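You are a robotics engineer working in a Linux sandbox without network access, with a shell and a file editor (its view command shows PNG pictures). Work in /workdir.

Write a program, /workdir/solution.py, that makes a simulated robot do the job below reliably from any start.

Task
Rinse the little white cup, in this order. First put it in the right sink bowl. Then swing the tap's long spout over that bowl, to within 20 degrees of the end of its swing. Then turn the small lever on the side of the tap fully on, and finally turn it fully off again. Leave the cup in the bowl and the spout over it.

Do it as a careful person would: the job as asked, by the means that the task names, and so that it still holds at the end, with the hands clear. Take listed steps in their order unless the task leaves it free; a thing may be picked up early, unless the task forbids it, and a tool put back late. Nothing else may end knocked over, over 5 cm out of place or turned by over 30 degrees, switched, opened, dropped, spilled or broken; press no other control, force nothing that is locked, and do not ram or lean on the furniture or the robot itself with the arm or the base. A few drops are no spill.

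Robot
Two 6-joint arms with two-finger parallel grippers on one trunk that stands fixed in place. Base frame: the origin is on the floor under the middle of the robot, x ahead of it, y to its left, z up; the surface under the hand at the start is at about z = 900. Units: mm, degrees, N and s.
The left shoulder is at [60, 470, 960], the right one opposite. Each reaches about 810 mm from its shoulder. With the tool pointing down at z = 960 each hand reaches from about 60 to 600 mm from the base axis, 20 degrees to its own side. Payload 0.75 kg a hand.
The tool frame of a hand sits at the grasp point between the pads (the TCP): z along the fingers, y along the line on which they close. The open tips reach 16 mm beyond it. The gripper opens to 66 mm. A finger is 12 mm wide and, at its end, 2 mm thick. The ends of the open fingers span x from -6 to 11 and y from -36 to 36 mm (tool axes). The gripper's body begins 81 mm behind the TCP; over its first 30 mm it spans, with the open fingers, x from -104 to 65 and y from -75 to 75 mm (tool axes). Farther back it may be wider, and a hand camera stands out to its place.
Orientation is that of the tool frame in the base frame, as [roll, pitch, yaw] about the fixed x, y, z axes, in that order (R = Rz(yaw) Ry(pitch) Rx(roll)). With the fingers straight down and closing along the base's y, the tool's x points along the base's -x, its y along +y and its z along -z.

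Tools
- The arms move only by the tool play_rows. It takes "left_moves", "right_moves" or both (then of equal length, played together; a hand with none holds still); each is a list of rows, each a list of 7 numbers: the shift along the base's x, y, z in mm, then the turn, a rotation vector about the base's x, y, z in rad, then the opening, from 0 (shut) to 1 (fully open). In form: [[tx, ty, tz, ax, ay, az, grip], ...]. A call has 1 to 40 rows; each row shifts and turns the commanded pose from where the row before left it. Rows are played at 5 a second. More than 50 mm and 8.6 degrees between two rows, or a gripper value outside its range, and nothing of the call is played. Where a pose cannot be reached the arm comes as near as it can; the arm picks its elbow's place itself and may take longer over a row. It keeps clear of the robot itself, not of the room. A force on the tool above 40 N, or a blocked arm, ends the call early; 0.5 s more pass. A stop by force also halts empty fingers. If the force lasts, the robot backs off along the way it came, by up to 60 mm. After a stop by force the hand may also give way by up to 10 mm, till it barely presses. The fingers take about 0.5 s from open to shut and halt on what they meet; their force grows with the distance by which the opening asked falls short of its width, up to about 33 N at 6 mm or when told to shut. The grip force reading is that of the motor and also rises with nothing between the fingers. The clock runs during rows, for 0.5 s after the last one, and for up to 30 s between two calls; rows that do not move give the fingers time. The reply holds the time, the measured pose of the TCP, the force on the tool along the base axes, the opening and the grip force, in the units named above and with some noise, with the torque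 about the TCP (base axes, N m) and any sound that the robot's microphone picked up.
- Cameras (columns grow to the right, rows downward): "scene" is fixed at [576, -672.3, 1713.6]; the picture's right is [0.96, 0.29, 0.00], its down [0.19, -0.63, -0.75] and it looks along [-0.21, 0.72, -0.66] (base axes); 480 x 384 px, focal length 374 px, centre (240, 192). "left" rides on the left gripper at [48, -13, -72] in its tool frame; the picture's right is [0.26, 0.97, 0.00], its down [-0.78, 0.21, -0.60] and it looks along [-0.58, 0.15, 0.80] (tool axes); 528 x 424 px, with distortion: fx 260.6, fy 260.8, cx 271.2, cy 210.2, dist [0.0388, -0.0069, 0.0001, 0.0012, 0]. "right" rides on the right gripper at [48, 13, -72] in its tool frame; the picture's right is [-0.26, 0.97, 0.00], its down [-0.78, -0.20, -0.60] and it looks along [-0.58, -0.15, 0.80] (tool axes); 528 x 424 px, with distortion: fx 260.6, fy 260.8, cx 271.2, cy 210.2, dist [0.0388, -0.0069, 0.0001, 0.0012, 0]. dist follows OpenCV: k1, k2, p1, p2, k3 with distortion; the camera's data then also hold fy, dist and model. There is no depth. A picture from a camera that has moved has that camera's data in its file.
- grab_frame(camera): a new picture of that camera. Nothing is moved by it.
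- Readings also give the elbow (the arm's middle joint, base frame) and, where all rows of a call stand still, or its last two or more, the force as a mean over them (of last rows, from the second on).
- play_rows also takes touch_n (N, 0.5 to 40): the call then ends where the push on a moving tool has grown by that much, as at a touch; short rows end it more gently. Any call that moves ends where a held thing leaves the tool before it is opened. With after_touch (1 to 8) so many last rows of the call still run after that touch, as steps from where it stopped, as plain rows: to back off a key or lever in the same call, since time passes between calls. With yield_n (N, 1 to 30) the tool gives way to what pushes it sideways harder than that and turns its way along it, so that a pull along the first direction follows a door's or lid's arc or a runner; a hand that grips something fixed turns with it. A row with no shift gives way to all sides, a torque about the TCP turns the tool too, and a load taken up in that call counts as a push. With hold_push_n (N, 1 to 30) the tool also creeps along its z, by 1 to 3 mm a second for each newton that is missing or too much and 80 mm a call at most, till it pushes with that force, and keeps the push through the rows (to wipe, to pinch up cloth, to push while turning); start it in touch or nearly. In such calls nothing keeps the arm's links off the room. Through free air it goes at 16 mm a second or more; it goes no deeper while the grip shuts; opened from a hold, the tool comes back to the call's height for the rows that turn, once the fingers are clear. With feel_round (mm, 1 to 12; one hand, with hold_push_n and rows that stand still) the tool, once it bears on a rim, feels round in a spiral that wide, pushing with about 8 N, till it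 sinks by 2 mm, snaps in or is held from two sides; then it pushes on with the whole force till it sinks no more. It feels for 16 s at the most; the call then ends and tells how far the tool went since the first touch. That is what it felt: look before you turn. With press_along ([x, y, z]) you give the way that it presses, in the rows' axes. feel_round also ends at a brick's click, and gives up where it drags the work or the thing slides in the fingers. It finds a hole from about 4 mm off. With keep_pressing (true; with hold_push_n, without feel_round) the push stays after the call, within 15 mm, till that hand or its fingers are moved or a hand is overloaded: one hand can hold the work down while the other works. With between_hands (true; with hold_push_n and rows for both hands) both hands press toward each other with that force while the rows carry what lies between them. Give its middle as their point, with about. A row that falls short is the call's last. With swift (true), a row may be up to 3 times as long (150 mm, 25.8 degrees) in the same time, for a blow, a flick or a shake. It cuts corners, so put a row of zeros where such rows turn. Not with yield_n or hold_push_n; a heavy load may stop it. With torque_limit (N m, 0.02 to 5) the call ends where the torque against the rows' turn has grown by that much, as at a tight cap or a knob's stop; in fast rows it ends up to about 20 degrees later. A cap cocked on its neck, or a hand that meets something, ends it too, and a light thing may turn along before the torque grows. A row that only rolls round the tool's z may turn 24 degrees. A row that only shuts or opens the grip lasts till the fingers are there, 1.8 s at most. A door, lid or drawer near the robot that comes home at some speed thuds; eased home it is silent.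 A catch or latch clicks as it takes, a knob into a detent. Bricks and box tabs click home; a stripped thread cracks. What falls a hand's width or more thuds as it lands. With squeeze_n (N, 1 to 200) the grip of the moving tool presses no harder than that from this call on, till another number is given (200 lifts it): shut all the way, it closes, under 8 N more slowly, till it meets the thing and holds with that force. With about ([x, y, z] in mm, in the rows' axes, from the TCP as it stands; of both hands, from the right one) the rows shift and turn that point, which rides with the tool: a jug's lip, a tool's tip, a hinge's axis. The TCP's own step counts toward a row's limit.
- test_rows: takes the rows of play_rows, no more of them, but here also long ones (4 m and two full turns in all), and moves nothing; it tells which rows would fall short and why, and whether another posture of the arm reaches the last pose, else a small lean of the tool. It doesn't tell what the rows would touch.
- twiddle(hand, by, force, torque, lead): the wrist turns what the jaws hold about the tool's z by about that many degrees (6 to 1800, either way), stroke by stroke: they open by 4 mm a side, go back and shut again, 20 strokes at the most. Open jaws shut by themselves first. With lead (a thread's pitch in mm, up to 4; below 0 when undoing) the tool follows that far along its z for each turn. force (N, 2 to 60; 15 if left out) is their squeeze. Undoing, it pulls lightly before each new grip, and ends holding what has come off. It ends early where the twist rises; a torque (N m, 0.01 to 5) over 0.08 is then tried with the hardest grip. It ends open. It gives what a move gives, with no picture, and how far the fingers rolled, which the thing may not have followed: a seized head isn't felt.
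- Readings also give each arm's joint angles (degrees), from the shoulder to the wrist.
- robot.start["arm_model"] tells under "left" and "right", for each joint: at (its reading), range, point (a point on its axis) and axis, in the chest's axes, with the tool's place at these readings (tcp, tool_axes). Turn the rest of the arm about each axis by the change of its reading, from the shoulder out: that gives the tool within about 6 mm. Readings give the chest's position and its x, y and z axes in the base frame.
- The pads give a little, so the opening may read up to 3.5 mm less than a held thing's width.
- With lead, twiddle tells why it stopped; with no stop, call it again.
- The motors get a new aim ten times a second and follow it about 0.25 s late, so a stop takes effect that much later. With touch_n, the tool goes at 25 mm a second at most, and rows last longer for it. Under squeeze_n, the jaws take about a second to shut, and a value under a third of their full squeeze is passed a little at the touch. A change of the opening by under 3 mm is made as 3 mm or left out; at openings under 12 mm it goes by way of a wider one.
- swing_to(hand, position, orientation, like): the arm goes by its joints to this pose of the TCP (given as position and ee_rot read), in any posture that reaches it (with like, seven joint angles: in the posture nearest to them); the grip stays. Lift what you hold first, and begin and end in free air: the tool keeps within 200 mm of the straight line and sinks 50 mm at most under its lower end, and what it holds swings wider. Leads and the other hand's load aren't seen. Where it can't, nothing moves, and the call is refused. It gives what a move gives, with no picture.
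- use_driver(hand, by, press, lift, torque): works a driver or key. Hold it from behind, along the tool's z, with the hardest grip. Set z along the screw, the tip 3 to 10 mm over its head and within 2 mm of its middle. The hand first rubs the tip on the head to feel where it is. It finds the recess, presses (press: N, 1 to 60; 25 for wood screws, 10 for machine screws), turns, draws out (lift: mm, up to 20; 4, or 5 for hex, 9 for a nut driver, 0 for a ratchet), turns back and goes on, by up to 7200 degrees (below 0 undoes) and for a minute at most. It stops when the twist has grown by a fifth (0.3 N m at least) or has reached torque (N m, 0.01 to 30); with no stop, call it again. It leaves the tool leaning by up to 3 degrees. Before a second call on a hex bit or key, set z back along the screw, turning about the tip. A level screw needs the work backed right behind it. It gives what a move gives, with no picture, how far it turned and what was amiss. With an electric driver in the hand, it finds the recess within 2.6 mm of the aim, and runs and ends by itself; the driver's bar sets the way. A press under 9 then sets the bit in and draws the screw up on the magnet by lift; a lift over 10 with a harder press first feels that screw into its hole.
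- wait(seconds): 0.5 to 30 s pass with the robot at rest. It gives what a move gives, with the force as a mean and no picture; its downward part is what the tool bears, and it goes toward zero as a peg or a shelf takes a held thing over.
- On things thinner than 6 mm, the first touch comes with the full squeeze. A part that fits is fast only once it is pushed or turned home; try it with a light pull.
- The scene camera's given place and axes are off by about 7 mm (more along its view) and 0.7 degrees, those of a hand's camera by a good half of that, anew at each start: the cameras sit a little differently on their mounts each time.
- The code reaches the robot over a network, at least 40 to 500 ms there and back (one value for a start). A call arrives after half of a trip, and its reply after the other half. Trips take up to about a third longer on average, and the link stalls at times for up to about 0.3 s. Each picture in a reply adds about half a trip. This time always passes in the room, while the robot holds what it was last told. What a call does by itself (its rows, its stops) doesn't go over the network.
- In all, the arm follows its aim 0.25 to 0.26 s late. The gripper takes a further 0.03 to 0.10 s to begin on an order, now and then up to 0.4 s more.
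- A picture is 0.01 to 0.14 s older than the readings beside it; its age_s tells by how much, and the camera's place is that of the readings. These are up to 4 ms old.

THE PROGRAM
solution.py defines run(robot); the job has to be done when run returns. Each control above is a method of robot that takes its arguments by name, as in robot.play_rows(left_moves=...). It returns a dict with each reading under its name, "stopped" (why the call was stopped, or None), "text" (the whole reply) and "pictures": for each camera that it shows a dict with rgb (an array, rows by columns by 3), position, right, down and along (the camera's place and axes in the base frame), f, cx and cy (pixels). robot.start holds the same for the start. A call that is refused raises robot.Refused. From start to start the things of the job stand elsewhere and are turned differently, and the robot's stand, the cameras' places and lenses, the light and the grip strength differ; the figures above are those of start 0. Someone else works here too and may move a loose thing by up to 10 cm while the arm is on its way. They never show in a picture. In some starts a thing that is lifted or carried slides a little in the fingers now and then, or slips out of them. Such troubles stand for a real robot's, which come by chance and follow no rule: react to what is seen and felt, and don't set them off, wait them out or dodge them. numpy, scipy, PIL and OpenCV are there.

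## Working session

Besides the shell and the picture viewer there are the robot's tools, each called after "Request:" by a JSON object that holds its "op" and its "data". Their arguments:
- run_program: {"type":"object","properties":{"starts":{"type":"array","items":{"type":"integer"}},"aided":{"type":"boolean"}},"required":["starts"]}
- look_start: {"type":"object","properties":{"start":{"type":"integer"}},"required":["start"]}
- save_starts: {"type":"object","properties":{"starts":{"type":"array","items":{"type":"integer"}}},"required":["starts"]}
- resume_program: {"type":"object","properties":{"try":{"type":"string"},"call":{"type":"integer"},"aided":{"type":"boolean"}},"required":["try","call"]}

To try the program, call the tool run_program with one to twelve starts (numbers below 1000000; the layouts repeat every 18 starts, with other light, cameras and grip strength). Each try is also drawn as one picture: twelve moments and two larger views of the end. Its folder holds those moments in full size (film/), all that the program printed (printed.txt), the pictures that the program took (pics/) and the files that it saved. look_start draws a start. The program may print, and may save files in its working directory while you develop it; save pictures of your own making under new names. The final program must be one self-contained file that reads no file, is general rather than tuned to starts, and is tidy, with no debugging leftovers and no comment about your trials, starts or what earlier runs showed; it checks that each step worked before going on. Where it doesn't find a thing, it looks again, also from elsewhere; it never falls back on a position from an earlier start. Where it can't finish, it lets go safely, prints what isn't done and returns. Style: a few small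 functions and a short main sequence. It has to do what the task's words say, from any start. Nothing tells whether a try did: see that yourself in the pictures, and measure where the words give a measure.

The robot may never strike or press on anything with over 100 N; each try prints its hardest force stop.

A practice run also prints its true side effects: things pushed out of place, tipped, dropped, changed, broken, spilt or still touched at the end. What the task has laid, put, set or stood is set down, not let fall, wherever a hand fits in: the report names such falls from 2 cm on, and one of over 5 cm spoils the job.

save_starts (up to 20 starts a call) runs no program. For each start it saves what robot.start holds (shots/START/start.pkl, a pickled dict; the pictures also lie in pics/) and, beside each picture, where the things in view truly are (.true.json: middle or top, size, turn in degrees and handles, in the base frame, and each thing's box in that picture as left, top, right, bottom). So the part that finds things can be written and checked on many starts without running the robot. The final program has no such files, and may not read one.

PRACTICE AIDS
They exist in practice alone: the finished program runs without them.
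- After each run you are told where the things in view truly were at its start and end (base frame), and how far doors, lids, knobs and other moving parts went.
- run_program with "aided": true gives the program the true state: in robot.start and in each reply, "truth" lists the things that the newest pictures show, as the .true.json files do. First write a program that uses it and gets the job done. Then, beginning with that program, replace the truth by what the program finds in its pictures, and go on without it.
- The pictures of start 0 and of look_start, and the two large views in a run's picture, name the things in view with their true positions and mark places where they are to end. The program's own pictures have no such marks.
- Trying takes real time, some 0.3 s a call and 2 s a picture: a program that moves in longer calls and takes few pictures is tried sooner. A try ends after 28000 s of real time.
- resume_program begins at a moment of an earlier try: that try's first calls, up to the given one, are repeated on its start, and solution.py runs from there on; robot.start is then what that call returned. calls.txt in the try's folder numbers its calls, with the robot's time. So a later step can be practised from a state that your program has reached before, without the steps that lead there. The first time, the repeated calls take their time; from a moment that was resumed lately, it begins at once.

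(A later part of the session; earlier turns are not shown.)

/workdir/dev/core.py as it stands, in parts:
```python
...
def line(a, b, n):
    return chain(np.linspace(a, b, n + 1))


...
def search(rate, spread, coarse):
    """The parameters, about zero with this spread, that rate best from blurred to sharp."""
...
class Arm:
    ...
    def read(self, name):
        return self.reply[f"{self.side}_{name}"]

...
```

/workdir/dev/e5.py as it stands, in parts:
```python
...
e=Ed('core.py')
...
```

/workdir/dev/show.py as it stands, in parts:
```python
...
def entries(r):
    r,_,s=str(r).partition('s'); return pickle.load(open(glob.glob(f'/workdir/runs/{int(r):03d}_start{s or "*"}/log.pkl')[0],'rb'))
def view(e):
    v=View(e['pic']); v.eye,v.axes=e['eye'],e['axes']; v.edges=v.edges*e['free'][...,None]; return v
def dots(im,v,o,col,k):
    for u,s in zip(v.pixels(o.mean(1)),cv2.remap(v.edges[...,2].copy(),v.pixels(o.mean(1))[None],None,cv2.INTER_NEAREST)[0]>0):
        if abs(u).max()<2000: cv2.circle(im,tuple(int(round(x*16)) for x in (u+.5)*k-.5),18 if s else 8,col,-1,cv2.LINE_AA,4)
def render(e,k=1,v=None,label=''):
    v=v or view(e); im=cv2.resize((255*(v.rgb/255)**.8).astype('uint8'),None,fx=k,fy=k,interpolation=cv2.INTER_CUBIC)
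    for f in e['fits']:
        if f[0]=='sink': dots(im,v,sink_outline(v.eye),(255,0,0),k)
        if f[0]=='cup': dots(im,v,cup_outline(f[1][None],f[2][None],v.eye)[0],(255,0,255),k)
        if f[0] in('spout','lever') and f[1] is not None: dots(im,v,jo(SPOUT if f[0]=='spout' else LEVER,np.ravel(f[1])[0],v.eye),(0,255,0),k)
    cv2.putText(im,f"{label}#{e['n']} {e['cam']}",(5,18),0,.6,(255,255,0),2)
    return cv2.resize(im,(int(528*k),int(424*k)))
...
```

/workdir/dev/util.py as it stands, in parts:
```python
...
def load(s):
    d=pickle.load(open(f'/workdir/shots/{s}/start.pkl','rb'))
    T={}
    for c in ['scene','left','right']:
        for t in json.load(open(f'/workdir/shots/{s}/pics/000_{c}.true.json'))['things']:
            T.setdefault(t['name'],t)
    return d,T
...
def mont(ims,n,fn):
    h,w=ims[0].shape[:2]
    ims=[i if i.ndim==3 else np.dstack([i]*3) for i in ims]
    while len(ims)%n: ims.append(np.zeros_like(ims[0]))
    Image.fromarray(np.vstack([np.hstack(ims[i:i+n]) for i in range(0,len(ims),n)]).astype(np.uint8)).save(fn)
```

View /workdir/dev/a.png

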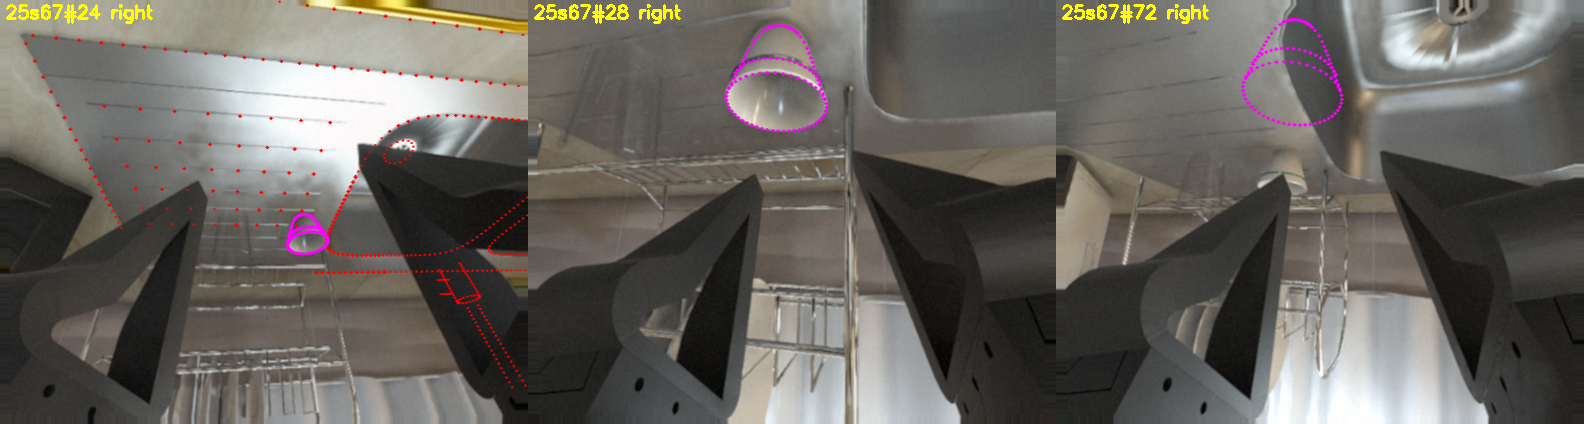

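```bash
cd /workdir/dev && python - <<'EOF'
import json,glob,re,numpy as np
seen=set()
for f in glob.glob('/workdir/shots/0/**/*.true.json',recursive=True):
    d=json.load(open(f))
    for t in (d if isinstance(d,list) else d.get('things',[])):
        if t['name'] in('dish rack','tea glass','white plate') and t['name'] not in seen: seen.add(t['name']); print({k:v for k,v in t.items() if k!='box'})
done=set()
for d in sorted(glob.glob('/workdir/runs/0*')):
    s=d.split('start')[1]
    if s in done or '/02' in d and d.split('/')[-1][:3] in('022','023','024'): continue
    try: L=open(d+'/printed.txt').read().split('\n')
    except: continue
    P=[np.array(re.search(r'\(\[([^\]]*)\]',l).group(1).split(),float) for l in L if l.startswith('cup') and 'NONE' not in l and '([' in l]
    P=[p for p in P if 940<p[2]<965]
    if P and np.linalg.norm(P[0]-P[-1])>30: print(s,P[0],P[-1]); done.add(s)
EOF
cat > t37.py <<'EOF'
from show import *
ims=[]
for r,n in(('25s67',24),('25s67',28),('25s85',None)):
    es=entries(r); e=[x for x in es if x['n']==n][0] if n else [x for x in es if x['cam']=='left'][0]
    v=view(e); e['fits']=[]; im=render(e)
    for x,col in((86,(255,0,0)),):
        for z in (905,950,1000,1050,1100): dots(im,v,line([x,-520,z],[x,-170,z],30),col,1)
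    ims.append(im)
mont(ims,3,'a.png')
EOF
python t37.py
```

```text
{'name': 'tea glass', 'centre': [442.0, -280.0, 943.0], 'size': [58.0, 55.0, 80.0], 'yaw': -90.0, 'tilt': 0, 'foot_top_z': [903.0, 983.0]}
{'name': 'white plate', 'centre': [688.0, -375.0, 1168.0], 'size': [200.0, 200.0, 12.0], 'yaw': 0.0, 'tilt': 90, 'foot_top_z': [1066.0, 1269.0]}
{'name': 'dish rack', 'centre': [686.0, -290.0, 1054.0], 'size': [348.0, 209.0, 304.0], 'yaw': -90.0, 'tilt': 1, 'foot_top_z': [900.0, 1207.0]}
6 [ -68. -226.  952.] [ -13. -250.  954.]
9 [ -93. -276.  952.] [-105. -327.  958.]
11 [-148. -230.  952.] [-131. -316.  954.]
15 [ -18. -311.  952.] [  15. -384.  955.]
13 [ -50. -242.  952.] [-110. -307.  956.]
49 [ -50. -243.  953.] [-120. -130.  952.]
67 [ -50. -242.  952.] [-116. -132.  953.]
```

View /workdir/dev/a.png

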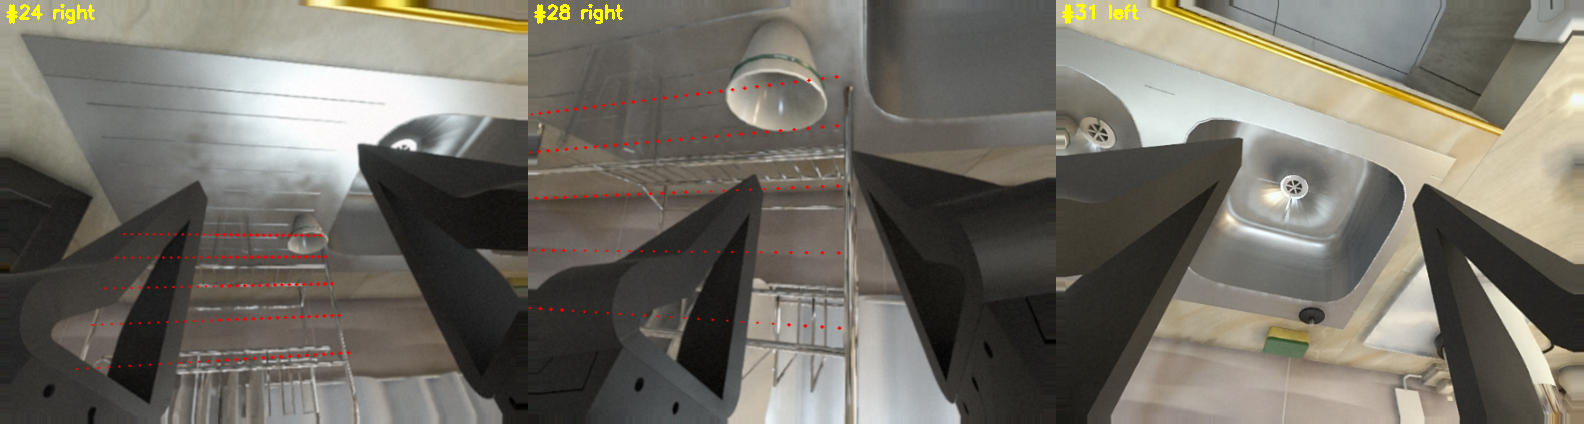

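```bash
cd /workdir/dev && cat -n core.py | sed -n 1,380p
```

```text
     1	"""Put the cup in the right sink bowl, swing the spout over it, turn the tap on and off.
     2	
     3	All places are in the sink's frame (mm): its origin is on the floor under the middle of the
     4	right bowl, x points to the wall behind the tap, y to the left bowl and z up. Things are
     5	found by laying their outlines, as short 3D segments, over the edges in a picture.
     6	"""
     7	from collections import namedtuple
     8	from itertools import cycle, permutations
     9	from operator import itemgetter
    10	
    11	import cv2
    12	import numpy as np
    13	from numpy.linalg import norm
    14	from scipy.spatial.transform import Rotation as Rot
    15	
    16	Pose = namedtuple("Pose", "place rotation")
    17	Cup = namedtuple("Cup", "mouth axis")
    18	Part = namedtuple("Part", "name outline grasp swing opening slack lifts")
    19	
    20	UP = np.array([0.0, 0.0, 1.0])
    21	NO_ERROR = Pose(np.zeros(3), Rot.identity())
    22	BOARD_Z, FLOOR_Z, BOWL_HALF = 903.0, 754.0, 161.5
    23	TAP, HUB = np.array([205.0, 175.0, 0.0]), np.array([205.0, 125.0, 958.0])
    24	CUP_RADIUS, FOOT_RADIUS, CUP_HEIGHT = 31.8, 13.0, 49.0
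    25	JAWS, WRIST, LINK, STRETCH = 66.0, 200.0, 303.0, 586.0
    26	SAG, FRICTION = np.array([0, 2.1, 0.35]), np.array([0.16, 1.7, 0.7])  # degrees per metre of reach
    27	
    28	
    29	class Trouble(Exception):
    30	    """A step could not be done."""
    31	
    32	
    33	# ---------------------------------------------------------------- poses
    34	
    35	def unit(v):
    36	    return v / (norm(v, axis=-1, keepdims=True) + 1e-9)
    37	
    38	
    39	def bearing(v):
    40	    return np.degrees(np.arctan2(v[1], v[0]))
    41	
    42	
    43	def turn(axis, degrees):
    44	    return Rot.from_rotvec(np.multiply.outer(degrees, axis), degrees=True)
    45	
    46	
    47	def tool(place, heading, pitch, lean=0, spin=0):
    48	    """Fingers down, raised by pitch toward the heading, leant sideways and spun."""
    49	    rotation = Rot.from_euler("ZXY", [heading, lean, 180 - pitch], degrees=True)
    50	    return Pose(np.array(place, float), rotation * turn(UP, spin))
    51	
    52	
    53	def backed(pose, distance):
    54	    return Pose(pose.place - distance * pose.rotation.apply(UP), pose.rotation)
    55	
    56	
    57	def raised(pose, height):
    58	    return Pose(pose.place + height * UP, pose.rotation)
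    59	
    60	
    61	def motion(start, end):
    62	    return np.array([end.place - start.place, (end.rotation * start.rotation.inv()).as_rotvec()])
    63	
    64	
    65	def between(start, end, step):
    66	    shift, twist = motion(start, end)
    67	    n = int(max(norm(shift) / step, norm(twist) / 0.13)) + 1
    68	    return [Pose(start.place + t * shift, Rot.from_rotvec(t * twist) * start.rotation)
    69	            for t in np.arange(1, n + 1) / n]
    70	
    71	
    72	# ---------------------------------------------------------------- shapes
    73	
    74	def chain(points):
    75	    return np.stack([points[..., :-1, :], points[..., 1:, :]], -2)
    76	
    77	
    78	def line(a, b, n):
    79	    return chain(np.linspace(a, b, n + 1))
    80	
    81	
    82	def ring(middle, radius, n, power=2):
    83	    t = np.linspace(0, 2 * np.pi, n + 1)
    84	    way = np.stack([np.cos(t), np.sin(t), 0 * t], 1)
    85	    return chain(middle + radius * way / norm(way, power, axis=1)[:, None])
    86	
    87	
    88	def tube(points, radius, eye):
    89	    side = unit(np.cross(np.gradient(points, axis=0), eye - points)) * radius
    90	    return np.vstack([chain(points + side), chain(points - side)])
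    91	
    92	
    93	def rod(a, b, radius, eye, n):
    94	    return tube(np.linspace(a, b, n + 1), radius, eye)
    95	
    96	
    97	def sink_outline(eye):
    98	    """The steel plate, its grooves, the counter's edge, both bowls and the tap's fixed body."""
    99	    plate = [[80, -516, 902], [-200, -516, 902], [-200, 560, 902], [240, 560, 902], [240, -150, 902]]
   100	    parts = [line(a, b, n) for a, b, n in zip(plate, plate[1:], (20, 60, 20, 50))]
   101	    parts += [line([x, -488, BOARD_Z], [x, -207, BOARD_Z], 8) for x in range(-140, 61, 40)]
   102	    parts += [line([-245, -600, 900], [-245, 600, 900], 50)]
   103	    for y in (0, 370):
   104	        parts += [ring([0, y, BOARD_Z], BOWL_HALF, 110, 5), ring([0, y, FLOOR_Z + 1], 29.7, 16)]
   105	    parts += [rod(TAP + 905 * UP, TAP + 986 * UP, 22.3, eye, 14), ring(TAP + 987.5 * UP, 22.3, 20),
   106	              rod(TAP + 1000 * UP, TAP + 1150 * UP, 10, eye, 20),
   107	              rod(HUB + [0, 25, 0], HUB - [0, 7, 0], 15, eye, 6)]
   108	    return np.vstack(parts)
   109	
   110	
   111	def spout_outline(angle, eye):
   112	    bend = [-178, 0, 1152.5] + turn([0, -1, 0], np.arange(10, 91, 10)).apply(22 * UP)
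   113	    points = np.vstack([np.linspace([-30, 0, 1181], [-178, 0, 1174.5], 25), bend, [-200, 0, 1146]])
   114	    return tube(TAP + turn(UP, angle).apply(points), 10, eye)
   115	
   116	
   117	def spout_grasp(angle):
   118	    return tool(TAP + turn(UP, angle).apply([-150, 0, 1176]), min(-55, angle - 45), 88, spin=-90)
   119	
   120	
   121	def on_lever(angle, radius):
   122	    return HUB + turn([0, -1, 0], angle).apply(radius * UP)
   123	
   124	
   125	def lever_outline(angle, eye):
   126	    foot, tip = on_lever(angle, 18), on_lever(angle, 89)
   127	    side = unit(np.cross(tip - foot, eye - tip))
   128	    half = 3 * abs(side[1]) + 5.4 * np.hypot(side[0], side[2])
   129	    return np.vstack([rod(foot, tip, half, eye, 16), line(tip - half * side, tip + half * side, 3)])
   130	
   131	
   132	def lever_grasp(angle):
   133	    return tool(on_lever(angle, 78), -8, 82 - angle / 4, spin=180)
   134	
   135	
   136	# A part counts as turned within its slack (degrees); it is looked for at each of its lifts (mm).
   137	SPOUT = Part("spout", spout_outline, spout_grasp, swing=(-50, 50), opening=JAWS, slack=10, lifts=range(-6, 7, 2))
   138	LEVER = Part("lever", lever_outline, lever_grasp, swing=(0, 50), opening=42, slack=1.5, lifts=[0])
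   139	
   140	
   141	def cup_outline(mouths, axes, eye):
   142	    """Rim, band, sides and foot of cups with these middles of the mouth and axes."""
   143	    height = ((eye - mouths) * axes).sum(1, keepdims=True)
   144	    out = eye - mouths - height * axes
   145	    frame = np.stack([unit(out), np.cross(axes, unit(out)), axes], 1)
   146	    depths = np.linspace(0, 47, 15)
   147	    radii = CUP_RADIUS - 0.32 * depths - 2 * (depths / 47) ** 10
   148	    cones = radii - np.gradient(radii, depths) * (height + depths)
   149	    sides = np.arccos(np.clip(cones / norm(out, axis=1, keepdims=True), -1, 1))
   150	    rim, foot = np.where(height > 0, np.pi, sides[:, :1]), np.where(height < -47, np.pi, sides[:, -1:])
   151	
   152	    def curve(angle, radius, depth):
   153	        local = np.broadcast_arrays(radius * np.cos(angle), radius * np.sin(angle), -depth)
   154	        return chain(mouths[:, None] + np.stack(local, -1) @ frame)
   155	
   156	    return np.concatenate([curve(rim * np.linspace(-1, 1, 49), CUP_RADIUS, 0),
   157	                           curve(sides[:, :1] * np.linspace(-1, 1, 21), 29.1, 11.2),
   158	                           curve(foot * np.linspace(-1, 1, 15), radii[-1], 47),
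   159	                           curve(sides, radii, depths), curve(-sides, radii, depths)], 1)
   160	
   161	
   162	def finger_outline(width):
   163	    """Each finger's two long edges, its tip and the edge of its cut-out, in the tool's frame."""
   164	    edges = np.array([[[17, 17.4, -20], [9.7, 2.4, 16]], [[0, 0, 16], [-18, 4.8, -35]],
   165	                      [[9.7, 0, 16], [0, 0, 16]], [[1.2, 2.5, -8], [-8.3, 5, -35]]]) + [0, width / 2, 0]
   166	    return np.vstack([line(*edge, 14) for sign in (-1, 1) for edge in edges * [1, sign, 1]])
   167	
   168	
   169	def finger_hulls(width):
   170	    sections = (18, -8, 12, 4), (-38, -26, 30, 26), (-70, -32, 0, 34)
   171	    corners = np.array([[x, y + width / 2, z] for z, *xs, thick in sections for x in xs for y in (-1, thick)])
   172	    return [corners * [1, sign, 1] for sign in (-1, 1)]
   173	
   174	
   175	HAND = np.array([[x, y, z] for x in (-25, 30) for y in (-75, 75) for z in (-81, -111)]
   176	                + [[x, y, z] for x in (-104, 65) for y in (-22, 26) for z in (-78, -115)]
   177	                + [[25, y, z] for y in (-35, 35) for z in (-160, -200, -230)], float)
   178	
   179	
   180	# ---------------------------------------------------------------- seeing
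   181	
   182	class View:
   183	    """A picture, as the direction and clearness of its edges, with its camera's pose."""
   184	
   185	    def __init__(self, picture):
   186	        self.lens = np.array([[picture["f"], 0, picture["cx"]],
   187	                              [0, picture.get("fy", picture["f"]), picture["cy"]], [0, 0, 1]])
   188	        self.eye = np.array(picture["position"], float)
   189	        self.axes = Rot.from_matrix(np.transpose([picture[k] for k in ("right", "down", "along")]))
   190	        rgb = np.asarray(picture["rgb"], np.float32)
   191	        maps = cv2.initUndistortRectifyMap(self.lens, np.array(picture.get("dist", [0] * 5), float),
   192	                                           None, self.lens, rgb.shape[1::-1], cv2.CV_32FC1)
   193	        inside = cv2.remap(np.ones(rgb.shape[:2], np.float32), *maps, cv2.INTER_NEAREST)
   194	        self.rgb = cv2.remap(rgb, *maps, cv2.INTER_LINEAR, borderMode=cv2.BORDER_REPLICATE)
   195	        light = cv2.GaussianBlur(np.log(self.rgb + 25), (0, 0), 0.8)
   196	        gx, gy = cv2.Sobel(light, -1, 1, 0) / 8, cv2.Sobel(light, -1, 0, 1) / 8
   197	        tensor = np.dstack([t.mean(2) for t in (gy * gy - gx * gx, -2 * gx * gy, gx * gx + gy * gy)])
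   198	        tensor = cv2.GaussianBlur(tensor, (0, 0), 0.7)
   199	        size = np.sqrt(tensor[..., 2]) + 1e-6
   200	        edges = tensor[..., :2] / (size * (cv2.dilate(size, np.ones((5, 5))) + 0.015))[..., None]
   201	        self.edges = np.dstack([edges, inside]) * inside[..., None]
   202	
   203	    def move(self, rotation, shift, about=0):
   204	        self.eye = rotation.apply(self.eye - about) + about + shift
   205	        self.axes = rotation * self.axes
   206	
   207	    def pixels(self, points):
   208	        seen = (points - self.eye).reshape(-1, 3) @ (self.axes.as_matrix() @ self.lens.T)
   209	        seen = seen.astype(np.float32).reshape(points.shape)
   210	        return np.clip(seen[..., :2] / np.maximum(seen[..., 2:], 1e-3), -9000, 9000)
   211	
   212	    def hide(self, corners):
   213	        cv2.fillConvexPoly(self.edges, cv2.convexHull(self.pixels(corners).astype(np.int32)), (0, 0, 0))
   214	
   215	    def lengths(self, outlines, blur=0):
   216	        """How many pixels of each outline lie along edges, and how many are in view."""
   217	        ends = self.pixels(outlines)
   218	        a, b = ends[..., 0, :], ends[..., 1, :]
   219	        edges = cv2.GaussianBlur(self.edges, (0, 0), blur) if blur else self.edges
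   220	        found = cv2.remap(edges, (a + b) / 2, None, cv2.INTER_LINEAR)
   221	        x, y = b[..., 0] - a[..., 0], b[..., 1] - a[..., 1]
   222	        square = x * x + y * y + 1e-9
   223	        along = (found[..., 0] * (x * x - y * y) + found[..., 1] * 2 * x * y) / square
   224	        weight = np.minimum(np.sqrt(square), 10)
   225	        return (along * weight).sum(1) * np.hypot(1, blur / 1.5), (found[..., 2] * weight).sum(1)
   226	
   227	    def evidence(self, outlines, blur=0):
   228	        matched, seen = self.lengths(outlines, blur)
   229	        return matched - 0.15 * seen
   230	
   231	    def quality(self, outline):
   232	        """The share of an outline that lies along edges: 0 by chance, about 0.6 where it fits."""
   233	        matched, seen = self.lengths(outline[None])
   234	        return matched[0] / (seen[0] + 20)
   235	
   236	
   237	def search(rate, spread, coarse):
   238	    """The parameters, about zero with this spread, that rate best from blurred to sharp."""
   239	    rng, winners = np.random.default_rng(0), []
   240	    for first_blur in (coarse, 0.7 * coarse, 0.5 * coarse):
   241	        tries = rng.normal(size=(1500, len(spread)))
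   242	        for blur in [*np.geomspace(first_blur, 0.6, 20), 0, 0, 0, 0]:
   243	            costs = 2 * (tries ** 2).sum(1) - rate(tries * spread, blur)
   244	            best = tries[np.argsort(costs)[:36]]
   245	            i, j, k = rng.integers(0, 36, (3, 160))
   246	            steps = (best[j] - best[k]) * rng.uniform(0.3, 1.2, (160, 1))
   247	            tries = np.vstack([best, best[i // 2] + rng.normal(steps, 0.004 * (blur + 0.5))])
   248	        winners.append((costs.min(), best[0] * spread))
   249	    return min(winners, key=itemgetter(0))[1]
   250	
   251	
   252	def align(view, outline, spread, about, coarse=8):
   253	    """Move the view's camera so that the outline fits; return that rotation and shift."""
   254	    def rate(moves, blur):
   255	        turns = Rot.from_rotvec(-moves[:, 3:], degrees=True).as_matrix()
   256	        points = (outline - about).reshape(-1, 3) @ turns + (about + moves[:, None, :3])
   257	        return view.evidence(points.reshape(len(moves), *outline.shape), blur)
   258	
   259	    move = search(rate, spread, coarse)
   260	    rotation = Rot.from_rotvec(-move[3:], degrees=True)
   261	    shift = about - rotation.apply(about + move[:3])
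   262	    view.move(rotation, shift)
   263	    return rotation, shift
   264	
   265	
   266	def refine(view, guess, shift, tilt):
   267	    def cups(moves):
   268	        return Cup(guess.mouth + moves[..., :3], Rot.from_rotvec(moves[..., 3:], degrees=True).apply(guess.axis))
   269	
   270	    return cups(search(lambda moves, blur: view.evidence(cup_outline(*cups(moves), view.eye), blur),
   271	                       [*shift, tilt, tilt, 8], 6))
   272	
   273	
   274	def fit_cup(view, guesses, shift, tilt):
   275	    """The cup that shows best near one of the guesses, or None if it does not show well."""
   276	    cups = np.array([refine(view, guess, shift, tilt) for guess in guesses])
   277	    outlines = cup_outline(cups[:, 0], cups[:, 1], view.eye)
   278	    best = view.evidence(outlines).argmax()
   279	    return Cup(*cups[best]) if view.quality(outlines[best]) > 0.4 else None
   280	
   281	
   282	def resting(level, xs, ys, axis=UP):
   283	    """Cups with this axis that rest all over a stretch of a level surface."""
   284	    x, y = np.mgrid[xs[0]:xs[1] + 1:4, ys[0]:ys[1] + 1:4].reshape(2, -1)
   285	    mouths = np.stack([x, y, np.full(len(x), level)], 1) + CUP_HEIGHT / 2 * (UP + axis)
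   286	    return Cup(mouths, np.tile(axis, (len(x), 1)))
   287	
   288	
   289	def scan_for_cup(view, candidates):
   290	    """The cup that shows best among these groups of resting cups, or None."""
   291	    guesses = []
   292	    for mouths, axes in candidates:
   293	        rates = view.evidence(cup_outline(mouths, axes, view.eye), 1.2)
   294	        guesses.append((rates.max(), Cup(mouths[rates.argmax()], axes[0])))
   295	    return fit_cup(view, [cup for _, cup in sorted(guesses, key=itemgetter(0))[-4:]], (3, 3, 1.5), 1)
   296	
   297	
   298	class Scene:
   299	    """The fixed camera, and where the sink lies in the robot's base frame."""
   300	
   301	    def __init__(self, robot):
   302	        self.robot = robot
   303	        for guess in ([500, 0, 0], [500, 150, 0], [500, -150, 0], [600, 50, 0], [400, 50, 0]):
   304	            view = self.grab()
   305	            eye, axes = view.eye, view.axes
   306	            view.eye = eye - guess
   307	            align(view, sink_outline(view.eye), (60, 80, 0.1, 0.01, 0.01, 2), BOARD_Z * UP, 5)
   308	            align(view, sink_outline(view.eye), (9, 9, 9, 0.7, 0.7, 0.7), view.eye, 4)
   309	            if view.quality(sink_outline(view.eye)) > 0.33:
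   310	                break
   311	        else:
   312	            raise Trouble("the sink was not found")
   313	        self.eye, self.axes = view.eye, view.axes
   314	        self.rotation = turn(UP, (view.axes * axes.inv()).as_rotvec(degrees=True)[2])
   315	        self.shift = (view.eye - self.rotation.apply(eye)) * [1, 1, 0]
   316	
   317	    def grab(self):
   318	        return View(self.robot.grab_frame(camera="scene")["pictures"]["scene"])
   319	
   320	    def look(self):
   321	        view = self.grab()
   322	        view.eye, view.axes = self.eye, self.axes
   323	        return view
   324	
   325	    def from_base(self, point):
   326	        return self.rotation.apply(point) + self.shift
   327	
   328	
   329	# ---------------------------------------------------------------- moving
   330	
   331	class Arm:
   332	    """One arm. Its goal is the pose that it should read, its aim the pose that is commanded,
   333	    and its error what the hand's camera has shown the readings to be off by."""
   334	
   335	    def __init__(self, robot, side, scene):
   336	        self.robot, self.side, self.scene = robot, side, scene
   337	        self.reply, self.opening = robot.start, JAWS
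   338	        self.error, self.mount = NO_ERROR, np.zeros(3)
   339	        self.home = self.goal = self.aim = self.reading()
   340	        self.shoulder = scene.from_base(np.add(robot.start["arm_model"][side]["point"][1],
   341	                                               robot.start["chest position"]))
   342	        self.drag = np.zeros(3)
   343	
   344	    def read(self, name):
   345	        return self.reply[f"{self.side}_{name}"]
   346	
   347	    def reading(self):
   348	        rotation = Rot.from_euler("xyz", self.read("ee_rot"), degrees=True)
   349	        return Pose(self.scene.from_base(self.read("position")), self.scene.rotation * rotation)
   350	
   351	    def pose(self):
   352	        place, rotation = self.reading()
   353	        return Pose(place + self.error.place, self.error.rotation * rotation)
   354	
   355	    def as_read(self, pose):
   356	        return Pose(pose.place - self.error.place, self.error.rotation.inv() * pose.rotation)
   357	
   358	    def wrist(self, goal):
   359	        return backed(goal, WRIST).place - self.shoulder
   360	
   361	    def posture(self, goal):
   362	        """The angles of waist, shoulder and elbow, their axes and a point on each."""
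   363	        wrist = self.wrist(goal)
   364	        bend, across = np.arccos(min(norm(wrist) / (2 * LINK), 1)), unit(np.cross(wrist, UP))
   365	        elbow = self.shoulder + Rot.from_rotvec(bend * across).apply(LINK * unit(wrist))
   366	        angles = np.degrees([np.arctan2(wrist[1], wrist[0]), np.arcsin(unit(wrist)[2]) + bend, -2 * bend])
   367	        return angles, np.array([UP, across, across]), np.array([self.shoulder, self.shoulder, elbow])
   368	
   369	    def lead(self, goal):
   370	        """Take on a goal, kept within reach; return the aim that makes up for sag and friction."""
   371	        wrist = self.wrist(goal)
   372	        goal = Pose(goal.place - max(norm(wrist) - STRETCH, 0) * unit(wrist * [1, 1, 0]), goal.rotation)
   373	        angles, axes, points = self.posture(goal)
   374	        change = angles - self.posture(self.goal)[0]
   375	        self.goal, self.drag = goal, np.clip(self.drag + change / 0.05, -1, 1)
   376	        lags = (SAG + FRICTION * self.drag) * norm((goal.place - self.shoulder)[:2]) / 1000
   377	        turns = np.radians(lags)[:, None] * axes
   378	        return Pose(goal.place + np.cross(turns, goal.place - points).sum(0),
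   379	                    Rot.from_rotvec(turns.sum(0)) * goal.rotation)
   380	
```

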